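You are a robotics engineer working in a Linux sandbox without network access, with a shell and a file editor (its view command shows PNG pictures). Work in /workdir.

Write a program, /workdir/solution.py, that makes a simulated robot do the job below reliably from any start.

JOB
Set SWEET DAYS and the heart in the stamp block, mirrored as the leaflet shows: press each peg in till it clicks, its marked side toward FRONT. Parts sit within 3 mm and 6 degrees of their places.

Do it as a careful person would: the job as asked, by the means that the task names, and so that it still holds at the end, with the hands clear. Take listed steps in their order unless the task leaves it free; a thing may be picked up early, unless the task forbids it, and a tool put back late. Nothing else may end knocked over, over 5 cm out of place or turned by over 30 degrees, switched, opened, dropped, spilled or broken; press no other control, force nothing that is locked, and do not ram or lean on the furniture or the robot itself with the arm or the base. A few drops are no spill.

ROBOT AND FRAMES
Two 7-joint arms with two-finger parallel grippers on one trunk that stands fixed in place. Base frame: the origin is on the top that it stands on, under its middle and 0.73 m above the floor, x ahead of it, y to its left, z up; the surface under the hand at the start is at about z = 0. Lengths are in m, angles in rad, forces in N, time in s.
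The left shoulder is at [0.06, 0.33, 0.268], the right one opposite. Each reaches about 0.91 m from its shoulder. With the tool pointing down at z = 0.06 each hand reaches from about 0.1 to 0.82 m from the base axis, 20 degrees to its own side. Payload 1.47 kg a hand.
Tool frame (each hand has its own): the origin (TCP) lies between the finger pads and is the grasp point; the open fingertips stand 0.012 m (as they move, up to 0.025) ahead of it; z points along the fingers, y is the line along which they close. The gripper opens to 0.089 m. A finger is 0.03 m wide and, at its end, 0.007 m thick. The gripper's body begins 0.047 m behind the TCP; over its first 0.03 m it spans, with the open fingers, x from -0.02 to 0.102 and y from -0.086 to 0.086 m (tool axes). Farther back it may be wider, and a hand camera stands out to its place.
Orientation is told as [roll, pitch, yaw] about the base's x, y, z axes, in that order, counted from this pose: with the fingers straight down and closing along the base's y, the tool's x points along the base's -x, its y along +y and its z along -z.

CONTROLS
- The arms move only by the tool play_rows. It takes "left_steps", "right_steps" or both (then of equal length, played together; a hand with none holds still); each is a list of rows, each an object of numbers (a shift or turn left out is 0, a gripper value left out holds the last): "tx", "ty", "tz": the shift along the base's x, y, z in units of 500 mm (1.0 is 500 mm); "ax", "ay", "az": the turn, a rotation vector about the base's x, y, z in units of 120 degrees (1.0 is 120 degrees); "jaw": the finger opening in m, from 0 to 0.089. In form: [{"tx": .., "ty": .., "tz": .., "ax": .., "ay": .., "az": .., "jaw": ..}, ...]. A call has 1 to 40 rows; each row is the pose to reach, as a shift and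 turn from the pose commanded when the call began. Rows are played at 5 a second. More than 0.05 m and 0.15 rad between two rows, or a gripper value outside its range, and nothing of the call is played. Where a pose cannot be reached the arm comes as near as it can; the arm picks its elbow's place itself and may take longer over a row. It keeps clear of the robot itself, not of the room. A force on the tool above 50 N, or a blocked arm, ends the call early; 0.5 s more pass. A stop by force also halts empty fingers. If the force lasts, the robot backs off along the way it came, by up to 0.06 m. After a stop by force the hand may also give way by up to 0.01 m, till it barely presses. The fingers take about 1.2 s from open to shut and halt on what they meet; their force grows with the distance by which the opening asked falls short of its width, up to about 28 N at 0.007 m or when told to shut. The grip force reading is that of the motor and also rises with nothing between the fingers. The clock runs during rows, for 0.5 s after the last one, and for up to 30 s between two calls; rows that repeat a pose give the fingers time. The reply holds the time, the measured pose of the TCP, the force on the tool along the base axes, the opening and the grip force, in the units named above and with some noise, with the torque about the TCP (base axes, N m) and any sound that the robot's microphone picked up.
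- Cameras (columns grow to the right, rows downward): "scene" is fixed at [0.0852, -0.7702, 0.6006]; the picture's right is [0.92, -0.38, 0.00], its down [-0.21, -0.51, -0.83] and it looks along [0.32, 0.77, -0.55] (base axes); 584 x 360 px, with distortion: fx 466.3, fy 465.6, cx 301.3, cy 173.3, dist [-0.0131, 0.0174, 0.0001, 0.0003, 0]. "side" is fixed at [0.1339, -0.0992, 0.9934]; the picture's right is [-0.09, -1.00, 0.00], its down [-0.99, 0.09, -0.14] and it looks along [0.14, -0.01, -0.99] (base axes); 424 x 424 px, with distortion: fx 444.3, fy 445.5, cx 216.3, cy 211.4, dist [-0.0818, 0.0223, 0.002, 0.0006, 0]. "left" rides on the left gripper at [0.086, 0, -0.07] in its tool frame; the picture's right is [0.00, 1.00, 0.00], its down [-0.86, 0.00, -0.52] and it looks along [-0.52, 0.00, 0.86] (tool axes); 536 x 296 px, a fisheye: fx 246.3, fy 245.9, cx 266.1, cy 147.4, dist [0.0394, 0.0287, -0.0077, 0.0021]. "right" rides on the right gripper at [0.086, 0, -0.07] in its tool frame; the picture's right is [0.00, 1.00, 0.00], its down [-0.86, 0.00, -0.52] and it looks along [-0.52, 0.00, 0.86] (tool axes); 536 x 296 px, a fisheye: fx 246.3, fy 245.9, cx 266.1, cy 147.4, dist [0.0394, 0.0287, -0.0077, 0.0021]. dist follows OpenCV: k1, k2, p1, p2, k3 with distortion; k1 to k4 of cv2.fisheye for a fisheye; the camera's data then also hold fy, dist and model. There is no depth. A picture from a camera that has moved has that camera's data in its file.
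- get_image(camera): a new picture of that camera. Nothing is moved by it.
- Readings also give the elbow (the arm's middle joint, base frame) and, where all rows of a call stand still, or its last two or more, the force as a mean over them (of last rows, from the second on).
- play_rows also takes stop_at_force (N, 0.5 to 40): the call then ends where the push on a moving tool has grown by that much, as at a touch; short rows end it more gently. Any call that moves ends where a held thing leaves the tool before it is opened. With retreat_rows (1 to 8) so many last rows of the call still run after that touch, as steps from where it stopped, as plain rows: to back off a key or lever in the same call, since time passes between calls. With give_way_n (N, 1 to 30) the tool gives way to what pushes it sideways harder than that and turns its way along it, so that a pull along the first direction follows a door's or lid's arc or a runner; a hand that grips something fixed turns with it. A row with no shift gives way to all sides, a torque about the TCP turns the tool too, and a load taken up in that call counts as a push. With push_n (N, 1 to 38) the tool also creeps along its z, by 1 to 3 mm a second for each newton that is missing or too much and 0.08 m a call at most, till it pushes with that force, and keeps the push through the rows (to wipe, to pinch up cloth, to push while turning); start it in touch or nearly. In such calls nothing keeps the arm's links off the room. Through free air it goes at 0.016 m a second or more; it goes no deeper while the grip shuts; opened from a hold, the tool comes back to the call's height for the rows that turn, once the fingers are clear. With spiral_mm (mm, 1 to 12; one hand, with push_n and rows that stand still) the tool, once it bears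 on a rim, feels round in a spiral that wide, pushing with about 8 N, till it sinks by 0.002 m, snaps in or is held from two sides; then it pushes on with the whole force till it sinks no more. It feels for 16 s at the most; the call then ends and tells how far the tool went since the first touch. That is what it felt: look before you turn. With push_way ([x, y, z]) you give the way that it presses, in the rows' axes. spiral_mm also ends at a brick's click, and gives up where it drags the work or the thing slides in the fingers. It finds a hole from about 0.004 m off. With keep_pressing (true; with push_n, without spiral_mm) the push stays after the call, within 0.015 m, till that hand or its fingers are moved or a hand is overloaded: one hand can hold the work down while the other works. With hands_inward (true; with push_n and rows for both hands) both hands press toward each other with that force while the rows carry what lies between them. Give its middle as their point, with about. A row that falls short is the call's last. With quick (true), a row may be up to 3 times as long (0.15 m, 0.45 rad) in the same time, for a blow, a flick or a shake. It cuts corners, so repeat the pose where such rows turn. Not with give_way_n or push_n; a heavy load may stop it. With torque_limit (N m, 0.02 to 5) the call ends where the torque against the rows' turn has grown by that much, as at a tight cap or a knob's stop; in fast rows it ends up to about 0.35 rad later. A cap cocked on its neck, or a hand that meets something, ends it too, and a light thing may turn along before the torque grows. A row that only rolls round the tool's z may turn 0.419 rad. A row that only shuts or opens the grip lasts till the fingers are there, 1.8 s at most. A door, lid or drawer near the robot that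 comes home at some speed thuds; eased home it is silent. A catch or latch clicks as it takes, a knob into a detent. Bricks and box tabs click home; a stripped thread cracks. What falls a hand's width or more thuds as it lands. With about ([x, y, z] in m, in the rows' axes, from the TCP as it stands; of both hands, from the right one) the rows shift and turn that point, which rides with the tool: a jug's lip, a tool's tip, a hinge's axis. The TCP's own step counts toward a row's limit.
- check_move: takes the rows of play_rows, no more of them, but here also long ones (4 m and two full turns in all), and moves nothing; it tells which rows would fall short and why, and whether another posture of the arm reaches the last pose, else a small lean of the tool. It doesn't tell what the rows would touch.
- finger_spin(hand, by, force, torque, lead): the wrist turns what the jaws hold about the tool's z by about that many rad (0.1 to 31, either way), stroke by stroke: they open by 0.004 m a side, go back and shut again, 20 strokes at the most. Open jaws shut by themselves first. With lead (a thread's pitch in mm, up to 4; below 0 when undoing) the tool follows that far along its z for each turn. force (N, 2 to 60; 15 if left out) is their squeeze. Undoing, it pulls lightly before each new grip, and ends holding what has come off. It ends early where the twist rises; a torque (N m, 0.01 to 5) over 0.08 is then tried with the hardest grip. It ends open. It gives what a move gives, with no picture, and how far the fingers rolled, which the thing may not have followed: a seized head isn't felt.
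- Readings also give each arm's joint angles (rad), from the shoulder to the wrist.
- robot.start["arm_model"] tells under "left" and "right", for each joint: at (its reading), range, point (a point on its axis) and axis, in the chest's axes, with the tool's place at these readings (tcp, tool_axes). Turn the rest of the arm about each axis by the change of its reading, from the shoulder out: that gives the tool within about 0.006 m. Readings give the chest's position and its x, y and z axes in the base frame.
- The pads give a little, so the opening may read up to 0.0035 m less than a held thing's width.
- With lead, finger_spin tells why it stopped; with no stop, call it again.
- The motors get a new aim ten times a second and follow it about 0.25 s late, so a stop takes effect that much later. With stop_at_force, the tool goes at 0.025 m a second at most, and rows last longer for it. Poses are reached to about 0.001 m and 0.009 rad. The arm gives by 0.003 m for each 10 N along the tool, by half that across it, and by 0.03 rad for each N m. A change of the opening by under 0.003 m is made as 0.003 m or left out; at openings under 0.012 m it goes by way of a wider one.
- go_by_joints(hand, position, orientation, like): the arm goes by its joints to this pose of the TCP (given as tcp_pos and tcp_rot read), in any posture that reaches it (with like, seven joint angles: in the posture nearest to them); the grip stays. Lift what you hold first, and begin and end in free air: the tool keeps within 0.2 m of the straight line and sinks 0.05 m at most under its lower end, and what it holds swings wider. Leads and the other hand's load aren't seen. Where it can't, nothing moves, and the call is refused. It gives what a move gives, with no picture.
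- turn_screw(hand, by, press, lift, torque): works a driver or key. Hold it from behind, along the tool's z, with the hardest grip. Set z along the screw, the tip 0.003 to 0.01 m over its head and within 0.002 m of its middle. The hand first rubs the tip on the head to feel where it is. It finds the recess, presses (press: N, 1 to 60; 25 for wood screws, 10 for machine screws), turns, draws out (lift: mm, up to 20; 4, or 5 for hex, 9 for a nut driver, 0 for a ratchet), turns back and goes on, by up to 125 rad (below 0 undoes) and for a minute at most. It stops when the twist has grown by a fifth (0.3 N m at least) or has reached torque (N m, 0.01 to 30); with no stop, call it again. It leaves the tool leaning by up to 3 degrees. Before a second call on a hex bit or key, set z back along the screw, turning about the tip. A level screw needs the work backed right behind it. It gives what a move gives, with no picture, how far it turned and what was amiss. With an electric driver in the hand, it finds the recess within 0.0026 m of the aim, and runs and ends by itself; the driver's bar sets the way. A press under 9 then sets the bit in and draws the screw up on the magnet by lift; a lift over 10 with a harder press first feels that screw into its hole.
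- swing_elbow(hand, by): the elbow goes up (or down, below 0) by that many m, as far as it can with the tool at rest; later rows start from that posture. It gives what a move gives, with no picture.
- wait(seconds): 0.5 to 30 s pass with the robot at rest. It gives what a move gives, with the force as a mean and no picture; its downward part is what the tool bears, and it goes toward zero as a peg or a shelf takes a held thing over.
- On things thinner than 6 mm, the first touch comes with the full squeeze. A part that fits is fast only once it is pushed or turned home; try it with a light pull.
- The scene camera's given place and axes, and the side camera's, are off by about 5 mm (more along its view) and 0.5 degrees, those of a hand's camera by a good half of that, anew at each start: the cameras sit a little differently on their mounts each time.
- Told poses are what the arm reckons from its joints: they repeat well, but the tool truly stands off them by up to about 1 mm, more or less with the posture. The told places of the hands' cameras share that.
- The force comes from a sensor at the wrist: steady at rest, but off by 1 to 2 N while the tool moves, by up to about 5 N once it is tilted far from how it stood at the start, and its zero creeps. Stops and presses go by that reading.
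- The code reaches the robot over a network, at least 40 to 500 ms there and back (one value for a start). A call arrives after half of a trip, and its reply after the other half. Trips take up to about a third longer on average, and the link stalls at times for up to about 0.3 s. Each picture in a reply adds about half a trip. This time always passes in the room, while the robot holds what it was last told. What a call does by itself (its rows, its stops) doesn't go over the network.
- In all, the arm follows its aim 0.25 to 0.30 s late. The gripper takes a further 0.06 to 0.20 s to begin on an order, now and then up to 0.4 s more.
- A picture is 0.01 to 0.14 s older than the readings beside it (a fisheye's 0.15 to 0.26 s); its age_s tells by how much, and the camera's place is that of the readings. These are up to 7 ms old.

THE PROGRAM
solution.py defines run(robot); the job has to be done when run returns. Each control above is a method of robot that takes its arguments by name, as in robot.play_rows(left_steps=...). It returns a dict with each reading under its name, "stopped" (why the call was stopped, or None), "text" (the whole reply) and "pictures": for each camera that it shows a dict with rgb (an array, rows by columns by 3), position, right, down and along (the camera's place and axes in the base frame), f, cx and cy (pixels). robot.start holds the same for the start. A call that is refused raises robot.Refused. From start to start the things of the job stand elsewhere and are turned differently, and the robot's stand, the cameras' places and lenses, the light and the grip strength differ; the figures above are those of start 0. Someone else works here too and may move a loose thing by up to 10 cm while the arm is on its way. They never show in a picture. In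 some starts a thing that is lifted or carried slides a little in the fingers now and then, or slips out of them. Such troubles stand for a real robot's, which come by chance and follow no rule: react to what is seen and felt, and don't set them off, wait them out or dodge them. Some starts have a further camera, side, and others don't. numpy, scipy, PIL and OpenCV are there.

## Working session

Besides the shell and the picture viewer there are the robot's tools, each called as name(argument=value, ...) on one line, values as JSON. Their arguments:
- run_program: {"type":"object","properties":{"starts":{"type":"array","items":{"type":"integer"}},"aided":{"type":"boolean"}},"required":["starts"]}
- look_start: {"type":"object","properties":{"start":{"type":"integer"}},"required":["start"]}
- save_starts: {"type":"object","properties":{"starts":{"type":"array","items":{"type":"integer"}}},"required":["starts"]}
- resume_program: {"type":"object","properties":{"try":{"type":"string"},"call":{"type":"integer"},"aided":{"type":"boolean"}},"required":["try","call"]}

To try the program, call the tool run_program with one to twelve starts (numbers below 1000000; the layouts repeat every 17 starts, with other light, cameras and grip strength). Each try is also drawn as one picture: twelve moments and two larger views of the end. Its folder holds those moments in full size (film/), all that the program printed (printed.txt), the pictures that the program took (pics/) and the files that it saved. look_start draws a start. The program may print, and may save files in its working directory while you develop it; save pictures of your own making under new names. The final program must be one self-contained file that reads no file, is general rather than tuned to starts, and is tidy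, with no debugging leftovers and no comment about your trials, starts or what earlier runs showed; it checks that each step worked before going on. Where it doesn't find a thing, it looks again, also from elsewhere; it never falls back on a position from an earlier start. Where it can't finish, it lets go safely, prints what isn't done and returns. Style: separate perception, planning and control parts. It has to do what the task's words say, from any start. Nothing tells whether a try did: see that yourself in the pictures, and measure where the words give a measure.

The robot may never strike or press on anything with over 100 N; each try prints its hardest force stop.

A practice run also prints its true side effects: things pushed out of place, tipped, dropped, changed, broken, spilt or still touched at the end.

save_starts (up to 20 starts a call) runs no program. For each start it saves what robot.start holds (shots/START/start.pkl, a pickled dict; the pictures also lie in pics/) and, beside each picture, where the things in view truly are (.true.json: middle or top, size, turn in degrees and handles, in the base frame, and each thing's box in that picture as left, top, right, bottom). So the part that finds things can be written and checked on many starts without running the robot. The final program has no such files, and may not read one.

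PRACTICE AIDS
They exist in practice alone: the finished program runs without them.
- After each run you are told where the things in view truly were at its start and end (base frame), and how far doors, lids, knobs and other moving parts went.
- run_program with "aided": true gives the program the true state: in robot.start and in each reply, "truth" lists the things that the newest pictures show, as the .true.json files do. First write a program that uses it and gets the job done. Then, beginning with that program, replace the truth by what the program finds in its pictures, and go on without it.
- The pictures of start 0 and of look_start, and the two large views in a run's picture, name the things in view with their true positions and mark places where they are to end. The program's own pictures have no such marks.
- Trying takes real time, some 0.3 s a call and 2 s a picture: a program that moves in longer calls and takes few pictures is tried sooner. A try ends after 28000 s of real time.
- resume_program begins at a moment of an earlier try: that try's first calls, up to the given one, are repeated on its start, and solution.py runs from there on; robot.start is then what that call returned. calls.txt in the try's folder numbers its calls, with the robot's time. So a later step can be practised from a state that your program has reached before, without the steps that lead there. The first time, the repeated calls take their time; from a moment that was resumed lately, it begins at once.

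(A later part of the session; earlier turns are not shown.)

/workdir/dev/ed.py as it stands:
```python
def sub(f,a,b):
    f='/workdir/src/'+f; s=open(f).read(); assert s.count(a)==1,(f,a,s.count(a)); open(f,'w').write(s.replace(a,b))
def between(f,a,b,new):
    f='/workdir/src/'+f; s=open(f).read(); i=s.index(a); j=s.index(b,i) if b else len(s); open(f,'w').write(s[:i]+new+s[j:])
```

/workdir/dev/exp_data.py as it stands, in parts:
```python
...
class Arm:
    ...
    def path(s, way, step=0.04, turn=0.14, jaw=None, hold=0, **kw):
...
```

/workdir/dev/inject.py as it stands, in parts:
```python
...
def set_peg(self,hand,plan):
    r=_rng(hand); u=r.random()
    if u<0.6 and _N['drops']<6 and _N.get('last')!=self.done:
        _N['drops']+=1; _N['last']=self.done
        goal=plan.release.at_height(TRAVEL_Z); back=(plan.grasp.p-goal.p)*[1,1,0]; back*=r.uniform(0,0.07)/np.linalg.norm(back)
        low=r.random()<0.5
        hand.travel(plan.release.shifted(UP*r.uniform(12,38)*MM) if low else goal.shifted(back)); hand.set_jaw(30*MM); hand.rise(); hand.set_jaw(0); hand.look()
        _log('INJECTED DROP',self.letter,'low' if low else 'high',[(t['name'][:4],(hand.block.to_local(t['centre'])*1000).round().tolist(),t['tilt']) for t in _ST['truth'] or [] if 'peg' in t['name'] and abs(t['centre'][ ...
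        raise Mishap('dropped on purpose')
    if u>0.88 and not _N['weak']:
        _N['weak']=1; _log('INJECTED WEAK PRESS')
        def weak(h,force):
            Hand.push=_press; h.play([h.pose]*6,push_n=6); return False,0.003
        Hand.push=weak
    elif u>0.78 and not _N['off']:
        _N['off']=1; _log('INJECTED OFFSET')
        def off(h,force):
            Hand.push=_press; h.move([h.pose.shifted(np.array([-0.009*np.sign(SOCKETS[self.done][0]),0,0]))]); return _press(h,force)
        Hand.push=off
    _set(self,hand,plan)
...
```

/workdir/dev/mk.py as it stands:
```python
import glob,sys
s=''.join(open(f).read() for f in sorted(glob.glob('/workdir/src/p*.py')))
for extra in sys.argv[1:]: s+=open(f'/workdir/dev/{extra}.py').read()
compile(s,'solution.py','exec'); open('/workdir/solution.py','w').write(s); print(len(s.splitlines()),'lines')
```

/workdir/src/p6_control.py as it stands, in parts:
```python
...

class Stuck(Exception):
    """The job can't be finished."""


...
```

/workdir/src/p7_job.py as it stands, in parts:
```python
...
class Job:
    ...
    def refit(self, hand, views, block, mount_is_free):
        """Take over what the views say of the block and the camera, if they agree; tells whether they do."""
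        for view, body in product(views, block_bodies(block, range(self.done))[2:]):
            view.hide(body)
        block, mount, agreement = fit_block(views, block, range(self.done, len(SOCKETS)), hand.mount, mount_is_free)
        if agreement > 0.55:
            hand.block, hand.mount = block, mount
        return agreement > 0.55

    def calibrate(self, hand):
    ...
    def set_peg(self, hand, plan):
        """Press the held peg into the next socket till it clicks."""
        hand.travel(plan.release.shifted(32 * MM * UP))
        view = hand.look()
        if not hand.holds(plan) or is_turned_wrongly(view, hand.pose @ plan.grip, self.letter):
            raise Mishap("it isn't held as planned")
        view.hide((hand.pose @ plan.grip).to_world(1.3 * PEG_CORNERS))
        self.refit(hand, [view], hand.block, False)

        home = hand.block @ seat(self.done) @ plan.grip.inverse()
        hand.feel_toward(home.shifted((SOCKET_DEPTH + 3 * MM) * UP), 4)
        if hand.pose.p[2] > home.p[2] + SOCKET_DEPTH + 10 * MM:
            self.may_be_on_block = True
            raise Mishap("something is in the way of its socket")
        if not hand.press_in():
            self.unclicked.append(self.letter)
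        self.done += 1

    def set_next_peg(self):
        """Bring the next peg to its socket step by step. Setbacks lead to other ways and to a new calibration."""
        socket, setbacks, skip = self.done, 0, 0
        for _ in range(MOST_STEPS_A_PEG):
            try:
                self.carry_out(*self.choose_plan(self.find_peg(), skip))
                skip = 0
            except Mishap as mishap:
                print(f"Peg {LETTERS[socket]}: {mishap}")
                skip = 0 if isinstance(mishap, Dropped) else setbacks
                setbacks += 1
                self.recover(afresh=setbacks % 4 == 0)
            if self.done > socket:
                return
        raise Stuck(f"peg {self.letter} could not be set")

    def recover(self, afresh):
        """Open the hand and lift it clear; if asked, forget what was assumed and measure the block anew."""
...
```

```bash
cd /workdir && python - <<'E'
import sys; sys.path.insert(0,'dev')
from ed import *
sub('p6_control.py','''class Stuck(Exception):''','''class Disoriented(Mishap):
    """The block doesn't show where it was measured."""


class Stuck(Exception):''')
sub('p7_job.py','''        if agreement > 0.55:
            hand.block, hand.mount = block, mount
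        return agreement > 0.55
''','''        if agreement < 0.5:
            return False
        hand.block, hand.mount = block, mount
        return True
''')
sub('p7_job.py','''        self.refit(hand, [view], hand.block, False)
''','''        if not self.refit(hand, [view], hand.block, False):
            raise Disoriented("the block isn't where it was measured")
''')
sub('p7_job.py','''self.recover(afresh=setbacks % 4 == 0)''','''self.recover(afresh=setbacks % 4 == 0 or isinstance(mishap, Disoriented))''')
E
for s in 103 106 109 110; do echo == $s; cat runs/017_start$s/log.txt | sed -e 's/ elb \[[^]]*\] q \[[^]]*\]//' -e 's/  */ /g' | cut -c1-150 | grep -E "TAKE|MISHAP|None|check|strays|REFUSED|OUT OF"; done
```

```text
== 103
 43 73.0 TAKE left S grasp [425.3 279.7 57. ] h1 t0 tw9 release [384. 8.8 77. ] h-90 t0 tw-45
 62 106.8 TAKE right W grasp [301. -84.7 57. ] h90 t0 tw44 release [384.5 31.9 77. ] h90 t0 tw42
 80 136.8 TAKE right E grasp [ 431. -185.2 57. ] h-91 t-0 tw-112 release [384.2 55. 77. ] h90 t0 tw40
100 174.1 TAKE left E grasp [301.2 209.7 48. ] h-68 t-0 tw-41 release [379.4 291.6 48. ] h-7 t-0 tw0
115 199.0 TAKE left E grasp [376.7 273.8 50.7] h-99 t-30 tw-89 release [395. 289.6 48.9] h77 t60 tw84
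132 235.7 TAKE left E grasp [400.7 317.5 57. ] h-102 t-0 tw-100 release [383.7 77.6 77. ] h-90 t0 tw-52
151 269.4 TAKE right T grasp [ 306. -180. 57.] h-1 t-0 tw-32 release [384.4 100.9 77. ] h90 t0 tw37
170 301.2 TAKE left D grasp [345.8 234.8 48. ] h18 t0 tw37 release [358.7 270.5 48. ] h69 t0 tw80
185 327.5 TAKE left D grasp [351.3 255.1 50.7] h-113 t-30 tw-98 release [402.2 267.9 48.9] h94 t60 tw104
203 366.1 TAKE left D grasp [399.9 296. 57. ] h-87 t-0 tw-81 release [335.5 8.5 77. ] h-90 t0 tw-41
222 398.1 TAKE right A grasp [429.7 -84.8 57. ] h104 t0 tw71 release [336.2 32.2 77. ] h90 t0 tw37
241 437.8 TAKE left Y grasp [302.1 285. 57. ] h-109 t-0 tw-98 release [335.4 54.5 77. ] h-90 t0 tw-45
259 470.0 TAKE left S grasp [417.9 204. 48. ] h5 t0 tw25 release [379.8 228. 48. ] h62 t0 tw80
274 495.9 TAKE left S grasp [372.4 213.6 50.7] h-118 t-30 tw-98 release [393.3 205.6 48.9] h-124 t60 tw-104
290 528.3 TAKE left S grasp [376.5 181.3 57. ] h56 t0 tw82 release [336.4 76.8 77. ] h-90 t0 tw-47
310 562.9 TAKE right heart grasp [ 359.7 -133.3 50.7] h-59 t-30 tw-92 release [ 365.5 -150.7 48.9] h-53 t60 tw-84
326 593.8 TAKE right heart grasp [ 383.6 -174.2 57. ] h-53 t-0 tw-79 release [335.7 101.3 77. ] h90 t0 tw33
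== 106
 43 68.4 TAKE left S grasp [446.4 132.4 48. ] h-69 t-0 tw-42 release [401.2 137.4 48. ] h-69 t-0 tw-40
 58 91.6 TAKE left S grasp [416.8 142.6 50.7] h20 t-30 tw48 release [386.8 265.6 48.9] h52 t60 tw64
 80 131.7 check: left hand would fall short: row 7, 8, 9, 10, 11, 12, 13, 14 (row 7: joint 2, 7 at its end (1 is at the shoulder); short by 0.002 m an
 81 131.7 TAKE left S grasp [405.1 288.7 57. ] h50 t0 tw57 release [384.2 -40.6 77. ] h90 t0 tw139
100 165.3 TAKE right W grasp [ 304.9 -128.3 48. ] h22 t0 tw-18 release [ 317.8 -156.5 48. ] h154 t0 tw120
116 192.6 TAKE right W grasp [ 333.8 -165.2 50.7] h-27 t-30 tw-58 release [ 476. -197.8 48.9] h-65 t60 tw-83
132 220.1 TAKE right W grasp [ 489. -223.2 57. ] h-63 t-0 tw-77 release [384.6 -17.4 77. ] h90 t0 tw46
152 263.5 TAKE left E grasp [299.9 145.1 57. ] h-87 t-0 tw-50 release [384.2 5.7 77. ] h-90 t0 tw-45
171 293.7 TAKE right E grasp [ 430.7 -234.3 57. ] h-91 t-0 tw-105 release [384.3 28.4 77. ] h90 t0 tw42
190 332.9 TAKE right T grasp [ 305.6 -229.9 57. ] h-1 t-0 tw-23 release [383.7 50.8 77. ] h90 t0 tw40
209 362.8 TAKE left D grasp [369.8 206.2 50.7] h117 t-30 tw139 release [384.3 245. 48.9] h49 t60 tw64
226 394.2 TAKE left D grasp [403.3 266.2 57. ] h-130 t-0 tw-120 release [335. -41.2 77. ] h-90 t0 tw-36
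245 427.1 TAKE right A grasp [ 429.6 -134.4 57. ] h102 t0 tw75 release [336.5 -18.1 77. ] h90 t0 tw41
264 454.4 TAKE left Y grasp [315. 222.1 48. ] h22 t0 tw45 release [338.5 242. 48. ] h-18 t-0 tw0
279 476.8 TAKE left Y grasp [343.6 257.3 50.7] h71 t-30 tw85 release [385.9 245.2 48.9] h49 t60 tw63
294 502.6 TAKE left Y grasp [405.7 267.8 57. ] h-130 t-0 tw-120 release [336.6 5. 77. ] h-90 t0 tw-40
312 531.7 TAKE left S grasp [456.1 244.9 50.7] h59 t-30 tw71 release [414.2 240.5 48.9] h69 t60 tw84
334 571.2 check: left hand would fall short: row 7, 8, 9, 10, 11, 12, 13 (row 7: joint 7 at its end (1 is at the shoulder); short by 0.001 m and 0.995
335 571.2 TAKE left S grasp [425. 267.3 57. ] h67 t0 tw77 release [336. 27.9 77. ] h90 t0 tw137
354 601.4 TAKE right heart grasp [ 392.2 -177.1 50.7] h1 t-30 tw-24 release [ 384.2 -204.1 48.9] h-42 t60 tw-63
370 628.7 TAKE right heart grasp [ 407.2 -223.6 57. ] h-41 t-0 tw-59 release [336.7 51.1 77. ] h90 t0 tw36
== 109
 50 82.2 TAKE left S grasp [429.5 144.5 57. ] h-91 t-0 tw-64 release [383.4 -41.2 77. ] h-90 t0 tw-41
 54 90.8 MISHAP the left hand didn't arrive: stopped in row 7 (left hand): the held thing left the tool; the commanded pose is now the measured one
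 64 105.5 strays around [359.5 -0.2 47. ]
 72 114.4 TAKE left S grasp [445.2 225.6 48. ] h-41 t-0 tw-25 release [422.1 262.7 48. ] h-51 t-0 tw-40
 87 137.4 TAKE left S grasp [432.7 249.8 50.7] h-50 t-30 tw-38 release [418.9 202.1 48.9] h-83 t60 tw-63
105 170.9 TAKE left S grasp [422.5 173.5 57. ] h96 t0 tw119 release [383.4 -41.2 77. ] h-90 t0 tw-41
125 205.1 TAKE right W grasp [ 300.7 -135.9 57. ] h89 t0 tw50 release [385.1 -19.2 77. ] h90 t0 tw47
143 240.5 TAKE right E grasp [ 447.5 -201.6 50.7] h89 t-30 tw71 release [ 482.5 -181.2 48.9] h82 t60 tw63
158 268.0 TAKE right E grasp [ 486.7 -153.8 57. ] h82 t0 tw60 release [384.3 4. 77. ] h90 t0 tw44
180 303.5 TAKE left E grasp [325.5 148.5 50.7] h-19 t-30 tw16 release [427.4 180.6 48.9] h-105 t60 tw-83
196 335.3 TAKE left E grasp [419.6 153.1 57. ] h75 t0 tw101 release [383.1 27.7 77. ] h-90 t0 tw-47
216 369.9 TAKE right T grasp [ 305.5 -231.2 57. ] h-1 t-0 tw-23 release [383.8 48.8 77. ] h90 t0 tw41
235 400.7 TAKE left D grasp [364.5 189.5 57. ] h-87 t-0 tw-63 release [334.3 -41.6 77. ] h-90 t0 tw-37
239 409.5 MISHAP the left hand didn't arrive: stopped in row 11 (left hand): the held thing left the tool; the commanded pose is now the measured one
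255 432.4 strays around [358.5 -0.6 47. ] 0.52 [315.9 -5.8 56.3] tilt 92 ;
265 450.2 strays around [315.9 -5.8 56.3] 0.63 [315.4 -5.3 57. ] tilt 88 ;
266 450.2 TAKE right D grasp [315.4 -5.3 78.5] h43 t0 tw-9 release [ 316.8 -137.6 49.2] h37 t0 tw0
281 474.6 TAKE right D grasp [ 317.3 -137.8 48. ] h37 t0 tw0 release [ 337.7 -242.7 48. ] h97 t0 tw80
296 499.4 TAKE right D grasp [ 339.1 -261.4 50.7] h-84 t-30 tw-98 release [ 413.5 -241.5 48.9] h-70 t60 tw-84
312 530.8 TAKE right D grasp [ 423.7 -269.7 57. ] h-67 t-0 tw-76 release [335.8 -42.7 77. ] h90 t0 tw44
331 562.0 TAKE right A grasp [ 429.7 -136.2 57. ] h104 t0 tw76 release [336. -19.9 77. ] h90 t0 tw42
350 599.5 TAKE left Y grasp [301.3 233.7 57. ] h-106 t-0 tw-84 release [334.5 4.4 77. ] h-90 t0 tw-40
411 686.4 inspect left S -> None
425 709.2 inspect left S -> None
447 742.7 strays around [359.3 190. 47. ] 0.41 [413.5 77.1 32. ] tilt 1 ;
457 760.8 strays around [413.5 77.1 32. ] 0.28 [413.6 76.6 30.8] tilt 1 ;
458 760.8 TAKE left S grasp [414. 95.3 60.6] h-91 t23 tw-58 release [393.6 154.4 61.5] h-70 t23 tw-42
480 802.1 inspect left S -> None
496 823.0 TAKE left S grasp [397.4 141.6 57. ] h-70 t-0 tw-41 release [334.9 28.1 77. ] h-90 t0 tw-42
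515 850.4 TAKE right heart grasp [ 365.7 -181. 57. ] h89 t0 tw63 release [335.6 49.2 77. ] h90 t0 tw36
== 110
 43 67.5 TAKE left S grasp [426.1 179.5 57. ] h1 t0 tw23 release [384.4 -91.1 77. ] h-90 t0 tw-38
 62 98.5 TAKE right W grasp [ 300.1 -184.4 57. ] h89 t0 tw58 release [384.4 -67.5 77. ] h90 t0 tw51
 80 126.1 TAKE right E grasp [ 429.9 -284.4 57. ] h-91 t-0 tw-98 release [384. -44.3 77. ] h90 t0 tw49
100 164.3 TAKE left E grasp [300.5 94.7 57. ] h-89 t-0 tw-45 release [384.5 -22.4 77. ] h-90 t0 tw-43
119 193.6 TAKE right T grasp [ 305.1 -279.5 57. ] h-1 t-0 tw-13 release [383.9 1.3 77. ] h90 t0 tw44
137 225.4 inspect left D -> None
141 228.9 TAKE left D grasp [256.9 154.7 48. ] h-23 t-0 tw19 release [338.5 128.3 48. ] h44 t0 tw80
156 253.1 TAKE left D grasp [326.2 116.4 50.7] h-136 t-30 tw-97 release [355.5 144.7 48.9] h-136 t60 tw-104
172 284.1 TAKE left D grasp [332.5 121.8 57. ] h45 t0 tw82 release [335.8 -91.7 77. ] h-90 t0 tw-33
179 299.0 MISHAP the left hand didn't arrive: stopped in row 6 (left hand): the held thing left the tool; the commanded pose is now the measured one
195 322.5 strays around [360.2 -50.6 47. ] 0.42 [335.5 -99.3 52.3] tilt 52 ;
205 341.1 strays around [335.5 -99.3 52.3] 0.39 [336. -96.9 52. ] tilt 60 ;
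206 341.1 TAKE right D grasp [336. -96.9 77.2] h91 t0 tw51 release [ 316.8 -186.3 58. ] h69 t0 tw40
221 364.8 TAKE right D grasp [ 313.3 -194.6 48. ] h70 t0 tw42 release [ 358.7 -291.3 48. ] h87 t0 tw80
236 389.1 TAKE right D grasp [ 357.5 -309. 50.7] h-94 t-30 tw-98 release [ 408.9 -292.5 48.9] h-57 t60 tw-63
252 420.7 TAKE right D grasp [ 419.5 -307.4 57. ] h121 t0 tw117 release [335.9 -91.3 77. ] h90 t0 tw49
270 451.3 TAKE right A grasp [ 428.8 -184.4 57. ] h104 t0 tw82 release [335.3 -68.1 77. ] h90 t0 tw47
289 482.6 TAKE left Y grasp [302.4 184.1 57. ] h-110 t-0 tw-79 release [336.2 -45.5 77. ] h-90 t0 tw-37
307 509.4 TAKE left S grasp [442.3 108.5 50.7] h114 t-30 tw144 release [418.8 167.8 48.9] h79 t60 tw103
330 554.2 TAKE left S grasp [424.5 194.9 57. ] h-102 t-0 tw-81 release [336.2 -22.6 77. ] h-90 t0 tw-38
349 585.0 TAKE right heart grasp [ 365.2 -229. 57. ] h90 t0 tw72 release [335.3 1.1 77. ] h90 t0 tw40
353 593.4 MISHAP the right hand didn't arrive: stopped in row 7 (right hand): the held thing left the tool; the commanded pose is now the measured one
363 610.5 strays around [360. -50.7 47. ] 0.25 [ 356.5 -165.8 31. ] tilt 3 ;
376 626.6 TAKE right heart grasp [ 355.9 -160.2 57. ] h90 t0 tw60 release [335.3 1.1 77. ] h90 t0 tw40
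```

```bash
cd /workdir && python dev/mk.py dbg inject && cat > dev/judge.py <<'E'
"""Summarise logs of a run: python dev/judge.py 018"""
import sys,glob,re,collections
for f in sorted(glob.glob(f'/workdir/runs/{sys.argv[1]}_*/log.txt')):
    L=open(f).read().splitlines(); c=collections.Counter()
    for l in L:
        if 'MISHAP' in l: c[re.sub(r'row \d+|left|right|\(.*?\)','',l.split('MISHAP')[1]).strip()[:70]]+=1
        if 'INJECTED' in l: c['inj '+l.split()[3]]+=1
        if 'Traceback' in l: c['CRASH']+=1
        if '-> None' in l: c['inspect None']+=1
    print(f.split('/')[-2],L[-1].split()[:2],'takes',sum('TAKE' in l for l in L),'snaps',sum('snap' in l for l in L),dict(c))
E
```

```text
1474 lines
```

run_program(starts=[111,112,113,114,115,116], aided=true)

```text
start 111: the program ran to its end; ended at 1169 s after 714 calls; force stops 0; side effects: none; picture: runs/018_start111/film.png
truly, at the start (base frame, m): pink letter peg middle [0.43, 0.23, 0.032], turned 0.0 degrees; teal letter peg middle [0.3, -0.14, 0.032], turned -90.0 degrees; yellow letter peg middle [0.3, 0.14, 0.032], turned -90.0 degrees; yellow letter peg middle [0.413, -0.23, 0.027], turned -121.0 degrees; purple letter peg middle [0.312, -0.223, 0.027], turned 69.0 degrees; blue letter peg middle [0.365, 0.185, 0.032], turned -90.0 degrees; orange letter peg middle [0.43, -0.14, 0.032], turned -75.0 degrees; green letter peg middle [0.3, 0.23, 0.032], turned -110.0 degrees; pink letter peg middle [0.43, 0.14, 0.032], turned -90.0 degrees; red heart peg middle [0.349, -0.2, 0.027], turned -123.0 degrees; stamp block middle [0.36, 0.0, 0.033], turned -90.0 degrees; grey project board middle [0.38, 0.0, 0.014], turned -90.0 degrees; stamp leaflet middle [0.658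, -0.014, 0.133], turned -90.0 degrees
truly, at the end (base frame, m): pink letter peg middle [0.337, 0.024, 0.051], turned -90.0 degrees; teal letter peg middle [0.384, -0.023, 0.051], turned -90.0 degrees; yellow letter peg middle [0.385, 0.0, 0.051], turned -90.0 degrees; yellow letter peg middle [0.384, 0.023, 0.052], turned -90.0 degrees; purple letter peg middle [0.385, 0.046, 0.051], turned -91.0 degrees; blue letter peg middle [0.336, -0.045, 0.052], turned -91.0 degrees; orange letter peg middle [0.336, -0.022, 0.051], turned -90.0 degrees; green letter peg middle [0.337, 0.001, 0.051], turned -90.0 degrees; pink letter peg middle [0.384, -0.046, 0.051], turned -91.0 degrees; red heart peg middle [0.337, 0.047, 0.051], turned -90.0 degrees; teal t-shirt middle [0.338, -0.5, 0.033], its own corners (two of the hem, then the upper outer ends) [[0.259, -0.447, 0.002], [0.434, -0.426, 0.005], [0.405, -0.495, 0.001], [0.317, -0.503, 0.001]], the middle of its top edge [0.402, -0.517, 0.002], 18% lying open; wooden heart middle [0.499, -0.46, 0.009], turned -75.0 degrees
Peg S: dropped on purpose
Peg E: dropped on purpose
Peg T: it didn't find its socket
Peg T: dropped on purpose
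Peg Y: dropped on purpose
Peg S: dropped on purpose

start 112: the program ran to its end; ended at 1658 s after 976 calls; force stops 0; side effects: none; picture: runs/018_start112/film.png
truly, at the start (base frame, m): pink letter peg middle [0.397, 0.167, 0.027], turned -28.0 degrees; teal letter peg middle [0.25, -0.19, 0.032], turned -90.0 degrees; yellow letter peg middle [0.25, 0.09, 0.032], turned -90.0 degrees; yellow letter peg middle [0.38, -0.28, 0.032], turned 90.0 degrees; purple letter peg middle [0.265, -0.271, 0.027], turned 179.0 degrees; blue letter peg middle [0.315, 0.135, 0.032], turned -90.0 degrees; orange letter peg middle [0.38, -0.19, 0.032], turned -75.0 degrees; green letter peg middle [0.25, 0.18, 0.032], turned -110.0 degrees; pink letter peg middle [0.38, 0.09, 0.032], turned -90.0 degrees; red heart peg middle [0.315, -0.221, 0.027], turned -73.0 degrees; stamp block middle [0.31, -0.05, 0.033], turned -90.0 degrees; grey project board middle [0.33, -0.05, 0.014], turned -90.0 degrees; stamp leaflet middle [0.611, -0.033, 0.133], turned -90.0 degrees
truly, at the end (base frame, m): pink letter peg middle [0.285, -0.026, 0.051], turned -90.0 degrees; teal letter peg middle [0.333, -0.072, 0.051], turned -90.0 degrees; yellow letter peg middle [0.333, -0.026, 0.051], turned -90.0 degrees; yellow letter peg middle [0.333, -0.049, 0.051], turned -90.0 degrees; purple letter peg middle [0.333, -0.003, 0.051], turned -90.0 degrees; blue letter peg middle [0.285, -0.095, 0.051], turned -90.0 degrees; orange letter peg middle [0.285, -0.072, 0.051], turned -90.0 degrees; green letter peg middle [0.285, -0.049, 0.051], turned -90.0 degrees; pink letter peg middle [0.333, -0.095, 0.051], turned -90.0 degrees; red heart peg middle [0.285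, -0.003, 0.051], turned -90.0 degrees; teal t-shirt middle [0.288, -0.55, 0.033], its own corners (two of the hem, then the upper outer ends) [[0.209, -0.497, 0.002], [0.384, -0.477, 0.005], [0.355, -0.545, 0.001], [0.266, -0.553, 0.001]], the middle of its top edge [0.352, -0.567, 0.002], 18% lying open; wooden heart middle [0.449, -0.51, 0.009], turned -75.0 degrees; stamp block middle [0.309, -0.049, 0.033], turned -90.0 degrees; grey project board middle [0.33, -0.05, 0.014], turned -90.0 degrees
Peg S: dropped on purpose
Peg W: dropped on purpose
Peg E: dropped on purpose
Peg E: dropped on purpose
Peg T: it didn't find its socket
Peg T: dropped on purpose
Peg D: dropped on purpose

start 113: the program ran to its end; ended at 982 s after 634 calls; force stops 0; side effects: none; picture: runs/018_start113/film.png
truly, at the start (base frame, m): pink letter peg middle [0.38, 0.23, 0.032], turned 0.0 degrees; teal letter peg middle [0.25, -0.14, 0.032], turned -90.0 degrees; yellow letter peg middle [0.25, 0.14, 0.032], turned -90.0 degrees; yellow letter peg middle [0.38, -0.23, 0.032], turned 90.0 degrees; purple letter peg middle [0.239, -0.217, 0.027], turned -167.0 degrees; blue letter peg middle [0.315, 0.185, 0.032], turned -90.0 degrees; orange letter peg middle [0.38, -0.14, 0.032], turned -75.0 degrees; green letter peg middle [0.25, 0.23, 0.032], turned -110.0 degrees; pink letter peg middle [0.38, 0.14, 0.032], turned -90.0 degrees; red heart peg middle [0.331, -0.198, 0.027], turned -47.0 degrees; stamp block middle [0.31, 0.0, 0.033], turned -90.0 degrees; grey project board middle [0.33, 0.0, 0.014], turned -90.0 degrees; stamp leaflet middle [0.614, -0.008, 0.133], turned -89.0 degrees
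truly, at the end (base frame, m): pink letter peg middle [0.285, 0.023, 0.051], turned -91.0 degrees; teal letter peg middle [0.333, -0.023, 0.052], turned -90.0 degrees; yellow letter peg middle [0.333, 0.023, 0.051], turned -90.0 degrees; yellow letter peg middle [0.333, 0.0, 0.052], turned -90.0 degrees; purple letter peg middle [0.333, 0.046, 0.051], turned -90.0 degrees; blue letter peg middle [0.285, -0.046, 0.051], turned -90.0 degrees; orange letter peg middle [0.285, -0.023, 0.051], turned -90.0 degrees; green letter peg middle [0.285, 0.0, 0.051], turned -90.0 degrees; pink letter peg middle [0.333, -0.046, 0.051], turned -90.0 degrees; red heart peg middle [0.285, 0.046, 0.051], turned -90.0 degrees; teal t-shirt middle [0.288, -0.5, 0.033], its own corners (two of the hem, then the upper outer ends) [[0.209, -0.447, 0.002], [0.384, -0.427, 0.005], [0.355, -0.495, 0.001], [0.266, -0.503, 0.001]], the middle of its top edge [0.352, -0.517, 0.002], 18% lying open; wooden heart middle [0.449, -0.46, 0.009], turned -75.0 degrees
Peg W: dropped on purpose
Peg E: dropped on purpose
Peg E: it didn't find its socket
Peg E: dropped on purpose
Peg D: dropped on purpose
Peg A: dropped on purpose
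Peg Y: dropped on purpose

start 114: the program ran to its end; ended at 1339 s after 732 calls; force stops 0; side effects: none; picture: runs/018_start114/film.png
truly, at the start (base frame, m): pink letter peg middle [0.43, 0.23, 0.032], turned 0.0 degrees; teal letter peg middle [0.3, -0.14, 0.032], turned -90.0 degrees; yellow letter peg middle [0.319, 0.157, 0.027], turned 129.0 degrees; yellow letter peg middle [0.43, -0.23, 0.032], turned 90.0 degrees; purple letter peg middle [0.3, -0.23, 0.032], turned -180.0 degrees; blue letter peg middle [0.365, 0.185, 0.032], turned -90.0 degrees; orange letter peg middle [0.43, -0.14, 0.032], turned -75.0 degrees; green letter peg middle [0.3, 0.23, 0.032], turned -110.0 degrees; pink letter peg middle [0.426, 0.147, 0.027], turned -21.0 degrees; red heart peg middle [0.365, -0.203, 0.027], turned 160.0 degrees; stamp block middle [0.36, 0.0, 0.033], turned -90.0 degrees; grey project board middle [0.38, 0.0, 0.014], turned -90.0 degrees; stamp leaflet middle [0.666, 0.019, 0.133], turned -91.0 degrees
truly, at the end (base frame, m): pink letter peg middle [0.336, 0.023, 0.052], turned -90.0 degrees; teal letter peg middle [0.384, -0.023, 0.051], turned -90.0 degrees; yellow letter peg middle [0.384, 0.023, 0.051], turned -90.0 degrees; yellow letter peg middle [0.384, 0.0, 0.051], turned -89.0 degrees; purple letter peg middle [0.383, 0.046, 0.051], turned -89.0 degrees; blue letter peg middle [0.336, -0.046, 0.051], turned -90.0 degrees; orange letter peg middle [0.336, -0.023, 0.051], turned -90.0 degrees; green letter peg middle [0.336, 0.0, 0.051], turned -89.0 degrees; pink letter peg middle [0.384, -0.047, 0.052], turned -90.0 degrees; red heart peg middle [0.335, 0.046, 0.051], turned -89.0 degrees; teal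 t-shirt middle [0.338, -0.5, 0.033], its own corners (two of the hem, then the upper outer ends) [[0.259, -0.447, 0.002], [0.434, -0.426, 0.005], [0.405, -0.495, 0.001], [0.317, -0.503, 0.001]], the middle of its top edge [0.402, -0.517, 0.002], 18% lying open; wooden heart middle [0.499, -0.46, 0.009], turned -75.0 degrees
Peg S: dropped on purpose
Peg W: dropped on purpose
Peg E: dropped on purpose
Peg T: dropped on purpose
Peg D: dropped on purpose
Peg A: dropped on purpose
Peg A: it didn't find its socket

start 115: the program ran to its end; ended at 1211 s after 791 calls; force stops 0; side effects: none; picture: runs/018_start115/film.png
truly, at the start (base frame, m): pink letter peg middle [0.367, 0.164, 0.027], turned 16.0 degrees; teal letter peg middle [0.25, -0.19, 0.032], turned -90.0 degrees; yellow letter peg middle [0.25, 0.09, 0.032], turned -90.0 degrees; yellow letter peg middle [0.38, -0.28, 0.032], turned 90.0 degrees; purple letter peg middle [0.25, -0.28, 0.032], turned -180.0 degrees; blue letter peg middle [0.315, 0.135, 0.032], turned -90.0 degrees; orange letter peg middle [0.38, -0.19, 0.032], turned -75.0 degrees; green letter peg middle [0.25, 0.18, 0.032], turned -110.0 degrees; pink letter peg middle [0.38, 0.09, 0.032], turned -90.0 degrees; red heart peg middle [0.329, -0.223, 0.027], turned -122.0 degrees; stamp block middle [0.31, -0.05, 0.033], turned -90.0 degrees; grey project board middle [0.33, -0.05, 0.014], turned -90.0 degrees; stamp leaflet middle [0.609, -0.02, 0.133], turned -90.0 degrees
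truly, at the end (base frame, m): pink letter peg middle [0.285, -0.027, 0.051], turned -90.0 degrees; teal letter peg middle [0.333, -0.074, 0.052], turned -90.0 degrees; yellow letter peg middle [0.333, -0.05, 0.051], turned -90.0 degrees; yellow letter peg middle [0.333, -0.027, 0.051], turned -90.0 degrees; purple letter peg middle [0.333, -0.004, 0.051], turned -90.0 degrees; blue letter peg middle [0.285, -0.096, 0.051], turned -90.0 degrees; orange letter peg middle [0.285, -0.073, 0.051], turned -90.0 degrees; green letter peg middle [0.285, -0.05, 0.051], turned -89.0 degrees; pink letter peg middle [0.333, -0.096, 0.051], turned -90.0 degrees; red heart peg middle [0.285, -0.004, 0.051], turned -89.0 degrees; teal t-shirt middle [0.288, -0.55, 0.033], its own corners (two of the hem, then the upper outer ends) [[0.209, -0.497, 0.002], [0.384, -0.477, 0.005], [0.355, -0.545, 0.001], [0.266, -0.553, 0.001]], the middle of its top edge [0.352, -0.567, 0.002], 18% lying open; wooden heart middle [0.449, -0.51, 0.009], turned -75.0 degrees; stamp block middle [0.309, -0.05, 0.033], turned -90.0 degrees; grey project board middle [0.33, -0.05, 0.014], turned -90.0 degrees
Peg E: dropped on purpose
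Peg E: it didn't find its socket
Peg D: dropped on purpose
Peg Y: dropped on purpose
Peg Y: the fingers met something on their way down
Peg Y: the fingers met something on their way down
Peg Y: the fingers met something on their way down
Peg Y: the fingers met something on their way down

start 116: the program ran to its end; ended at 1637 s after 971 calls; force stops 0; side effects: none; picture: runs/018_start116/film.png
truly, at the start (base frame, m): pink letter peg middle [0.38, 0.33, 0.032], turned 0.0 degrees; teal letter peg middle [0.25, -0.04, 0.032], turned -90.0 degrees; yellow letter peg middle [0.25, 0.24, 0.032], turned -90.0 degrees; yellow letter peg middle [0.38, -0.13, 0.032], turned 90.0 degrees; purple letter peg middle [0.25, -0.13, 0.032], turned 180.0 degrees; blue letter peg middle [0.315, 0.285, 0.032], turned -90.0 degrees; orange letter peg middle [0.385, -0.059, 0.027], turned -161.0 degrees; green letter peg middle [0.25, 0.33, 0.032], turned -110.0 degrees; pink letter peg middle [0.38, 0.24, 0.032], turned -90.0 degrees; red heart peg middle [0.299, -0.091, 0.027], turned 39.0 degrees; stamp leaflet middle [0.606, 0.071, 0.133], turned -89.0 degrees; stamp block middle [0.31, 0.1, 0.033], turned -90.0 degrees; grey project board middle [0.33, 0.1, 0.014], turned -90.0 degrees
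truly, at the end (base frame, m): pink letter peg middle [0.285, 0.123, 0.051], turned -90.0 degrees; teal letter peg middle [0.333, 0.077, 0.051], turned -90.0 degrees; yellow letter peg middle [0.333, 0.123, 0.051], turned -90.0 degrees; yellow letter peg middle [0.333, 0.1, 0.052], turned -91.0 degrees; purple letter peg middle [0.333, 0.146, 0.051], turned -90.0 degrees; blue letter peg middle [0.285, 0.054, 0.051], turned -90.0 degrees; orange letter peg middle [0.285, 0.077, 0.051], turned -90.0 degrees; green letter peg middle [0.285, 0.1, 0.051], turned -90.0 degrees; pink letter peg middle [0.333, 0.054, 0.051], turned -90.0 degrees; red heart peg middle [0.285, 0.146, 0.051], turned -90.0 degrees; teal t-shirt middle [0.288, -0.4, 0.033], its own corners (two of the hem, then the upper outer ends) [[0.209, -0.347, 0.002], [0.384, -0.327, 0.005], [0.355, -0.395, 0.001], [0.266, -0.403, 0.001]], the middle of its top edge [0.352, -0.417, 0.002], 18% lying open; wooden heart middle [0.449, -0.36, 0.009], turned -75.0 degrees; stamp block middle [0.309, 0.1, 0.033], turned -90.0 degrees; grey project board middle [0.33, 0.1, 0.014], turned -90.0 degrees
Peg W: dropped on purpose
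Peg E: dropped on purpose
Peg E: dropped on purpose
Peg E: it didn't find its socket
Peg D: dropped on purpose
Peg A: dropped on purpose
Peg Y: dropped on purpose
```

```bash
cd /workdir && python dev/judge.py 018; F='s/ elb \[[^]]*\] q \[[^]]*\]//;s/  */ /g'; grep -h "INJECTED DROP" runs/018*/log.txt | cut -c1-110; sed -e "$F" runs/018_start115/log.txt | cut -c1-190 | grep -A60 "INJECTED DROP Y" | grep -vE "survey|^.{0,12}block" | head -50
```

```text
018_start111 ['714', '1168.5'] takes 27 snaps 10 {'inspect None': 2, 'inj DROP': 5, 'dropped on purpose': 5, 'inj WEAK': 1, 'inj OFFSET': 1, "it didn't find its socket": 1}
018_start112 ['976', '1658.0'] takes 33 snaps 10 {'inj DROP': 6, 'dropped on purpose': 6, 'inj WEAK': 1, 'inj OFFSET': 1, "it didn't find its socket": 1}
018_start113 ['634', '982.3'] takes 28 snaps 10 {'inj DROP': 6, 'dropped on purpose': 6, 'inj OFFSET': 1, "it didn't find its socket": 1}
018_start114 ['732', '1339.1'] takes 35 snaps 10 {'inj DROP': 6, 'dropped on purpose': 6, 'inj WEAK': 1, 'inj OFFSET': 1, "it didn't find its socket": 1}
018_start115 ['791', '1211.0'] takes 30 snaps 10 {'inspect None': 1, 'inj WEAK': 1, 'inj DROP': 3, 'dropped on purpose': 3, 'inj OFFSET': 1, "it didn't find its socket": 1, 'the fingers met something on their way down': 4}
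018_start116 ['971', '1637.1'] takes 35 snaps 10 {'inj DROP': 6, 'dropped on purpose': 6, 'inj OFFSET': 1, "it didn't find its socket": 1, 'inj WEAK': 1}
 54  83.9 INJECTED DROP S high [('pink', [30.0, -18.0, 14.0], 0)]
150 230.9 INJECTED DROP E low [('yell', [25.0, 0.0, 12.0], 32)]
315 508.5 INJECTED DROP T high []
422 693.1 INJECTED DROP Y high [('gree', [-30.0, 40.0, 14.0], 0)]
592 953.7 INJECTED DROP S low [('pink', [-41.0, 23.0, 9.0], 90)]
 59  96.8 INJECTED DROP S low [('pink', [10.0, -96.0, -20.0], 90)]
140 237.3 INJECTED DROP W high [('teal', [-21.0, -31.0, 9.0], 90)]
219 375.9 INJECTED DROP E high [('yell', [4.0, 13.0, 9.0], 90)]
307 530.1 INJECTED DROP E low [('yell', [23.0, 23.0, 13.0], 4)]
447 783.0 INJECTED DROP T low [('purp', [25.0, 47.0, 13.0], 7)]
762 1297.4 INJECTED DROP D high [('blue', [-34.0, -48.0, 9.0], 90)]
 78 121.1 INJECTED DROP W low [('teal', [28.0, -23.0, 6.0], 53)]
182 284.1 INJECTED DROP E low [('yell', [18.0, 12.0, 14.0], 0)]
276 440.8 INJECTED DROP E high [('yell', [19.0, 30.0, 14.0], 0)]
394 621.4 INJECTED DROP D low [('blue', [-15.0, -29.0, 14.0], 0)]
461 716.5 INJECTED DROP A high [('oran', [5.0, -58.0, 14.0], 0)]
534 822.9 INJECTED DROP Y low [('gree', [-28.0, -1.0, 6.0], 46)]
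 51  88.9 INJECTED DROP S low []
152 274.0 INJECTED DROP W low [('teal', [26.0, -21.0, 9.0], 60)]
241 432.0 INJECTED DROP E low [('yell', [21.0, 2.0, 11.0], 34)]
360 649.3 INJECTED DROP T low []
443 806.9 INJECTED DROP D high [('blue', [-23.0, -4.0, 6.0], 131)]
525 949.6 INJECTED DROP A high []
 96 147.1 INJECTED DROP E low [('yell', [-24.0, -3.0, 9.0], 58)]
265 430.8 INJECTED DROP D low []
366 583.5 INJECTED DROP Y low [('gree', [-20.0, -2.0, 6.0], 47)]
 78 126.4 INJECTED DROP W low [('teal', [46.0, -22.0, 9.0], 90)]
175 290.9 INJECTED DROP E high [('yell', [30.0, 19.0, 9.0], 90)]
272 458.0 INJECTED DROP E low []
411 712.0 INJECTED DROP D high []
539 929.9 INJECTED DROP A high [('oran', [-24.0, -1.0, 9.0], 124)]
638 1099.4 INJECTED DROP Y high [('gree', [-29.0, 30.0, 14.0], 0)]
366 583.5 INJECTED DROP Y low [('gree', [-20.0, -2.0, 6.0], 47)]
366 583.5 MISHAP dropped on purpose
366 583.5 DROPPED 
381 603.8 strays around [309. -49.6 47. ] 0.48 [288. -50.3 51.1] tilt 46 | true gree d[ 1. -0.7 1.9] yaw 0.0 tilt 47;
391 621.0 strays around [288. -50.3 51.1] 0.50 [288.8 -50.2 52.8] tilt 46 | true gree d[ 0.2 -0.8 0.2] yaw 0.0 tilt 47;
392 621.0 TAKE right Y grasp [288.8 -50.2 77.8] h-2 t-0 tw-53 release [287.5 87.3 59.3] h21 t0 tw-40
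394 629.2 play_rows right [289. -50. 90.5] F [-0.5 -0.9 1.5] w33.2 the force on the tool changed by as much as 
394 629.2 MISHAP the fingers met something on their way down
405 643.1 strays around [309. -49.6 47. ] 0.41 [288. -50.3 52.9] tilt 46 | true gree d[ 1. -0.7 0.1] yaw 0.0 tilt 47;
415 660.3 strays around [288. -50.3 52.9] 0.47 [289.2 -50.2 52.5] tilt 50 | true gree d[-0.2 -0.8 0.5] yaw 0.0 tilt 47;
416 660.3 TAKE right Y grasp [289.2 -50.2 77.8] h-3 t-0 tw-53 release [287.5 87.3 59. ] h21 t0 tw-40
418 668.7 play_rows right [289.4 -50.5 90.3] F [ 0.1 -0.6 1.2] w32.0 the force on the tool changed by as much as 
418 668.7 MISHAP the fingers met something on their way down
429 682.6 strays around [309. -49.6 47. ] 0.47 [288.3 -50. 51.9] tilt 45 | true gree d[ 0.7 -1. 1.1] yaw 0.0 tilt 47;
439 699.9 strays around [288.3 -50. 51.9] 0.51 [288.3 -49.9 52. ] tilt 45 | true gree d[ 0.7 -1.1 1. ] yaw 0.0 tilt 47;
445 706.6 TAKE left Y grasp [288.3 -49.9 77.3] h1 t0 tw60 release [288.5 87.7 59.4] h-7 t-0 tw40
447 712.1 play_rows left [288.5 -49.5 89.6] F [ 0.6 -0.7 0.5] w30.8 the force on the tool changed by as much as 
447 712.1 MISHAP the fingers met something on their way down
499 782.4 inspect right heart -> heart lies [ 329.5 -221.5 27. ] yaw -122 | true red d[-0.5 -1.5 -0. ] yaw -122.0 tilt 90
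510 795.7 inspect left S -> S lies [365.4 163.7 27. ] yaw 17 | true pink d[ 1.6 0.3 -0. ] yaw 16.0 tilt 90
518 804.7 inspect right heart -> heart lies [ 329.3 -221.3 27. ] yaw -122 | true red d[-0.3 -1.7 -0. ] yaw -122.0 tilt 90
526 812.9 inspect left S -> S lies [365.5 163.8 27. ] yaw 16 | true pink d[ 1.5 0.2 -0. ] yaw 16.0 tilt 90
534 821.0 inspect right heart -> heart lies [ 330. -222. 27.] yaw -122 | true red d[-1. -1. -0.] yaw -122.0 tilt 90
543 834.1 strays around [308.4 -50.3 47. ] 0.43 [289.6 -49.9 53.3] tilt 45 | true gree d[-0.6 -1.1 -0.3] yaw 0.0 tilt 47;
553 851.3 strays around [289.6 -49.9 53.3] 0.51 [288.2 -50.6 51.2] tilt 45 | true gree d[ 0.8 -0.4 1.8] yaw 0.0 tilt 47;
559 858.2 TAKE left Y grasp [288.2 -50.6 76.2] h1 t0 tw60 release [286.1 86.7 59.4] h-7 t-0 tw40
561 863.5 play_rows left [288.5 -50. 89.5] F [ 0.4 -0.5 1.2] w32.8 the force on the tool changed by as much as 
561 863.5 MISHAP the fingers met something on their way down
585 890.0 inspect right heart -> heart lies [ 329.7 -221.5 27. ] yaw -122 | true red d[-0.7 -1.5 -0. ] yaw -122.0 tilt 90
596 903.0 inspect left S -> S lies [365.5 163.7 27. ] yaw 16 | true pink d[ 1.5 0.3 -0. ] yaw 16.0 tilt 90
604 912.0 inspect right heart -> heart lies [ 329.7 -221.2 27. ] yaw -122 | true red d[-0.7 -1.8 -0. ] yaw -122.0 tilt 90
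612 920.9 inspect left S -> S lies [365.6 163.7 27. ] yaw 16 | true pink d[ 1.4 0.3 -0. ] yaw 16.0 tilt 90
620 929.7 inspect right heart -> heart lies [ 329.5 -222.2 27. ] yaw -122 | true red d[-0.5 -0.8 -0. ] yaw -122.0 tilt 90
629 942.8 strays around [308.4 -50.3 47. ] 0.44 [288.8 -50.5 52.2] tilt 45 | true gree d[ 0.2 -0.5 0.8] yaw 0.0 tilt 47;
639 960.1 strays around [288.8 -50.5 52.2] 0.49 [288.8 -50.2 53. ] tilt 48 | true gree d[ 0.2 -0.8 -0. ] yaw 0.0 tilt 47;
640 960.1 TAKE right Y grasp [289.3 -40.4 76.8] h87 t-23 tw36 release [307.9 97.1 57.9] h99 t-23 tw39
```

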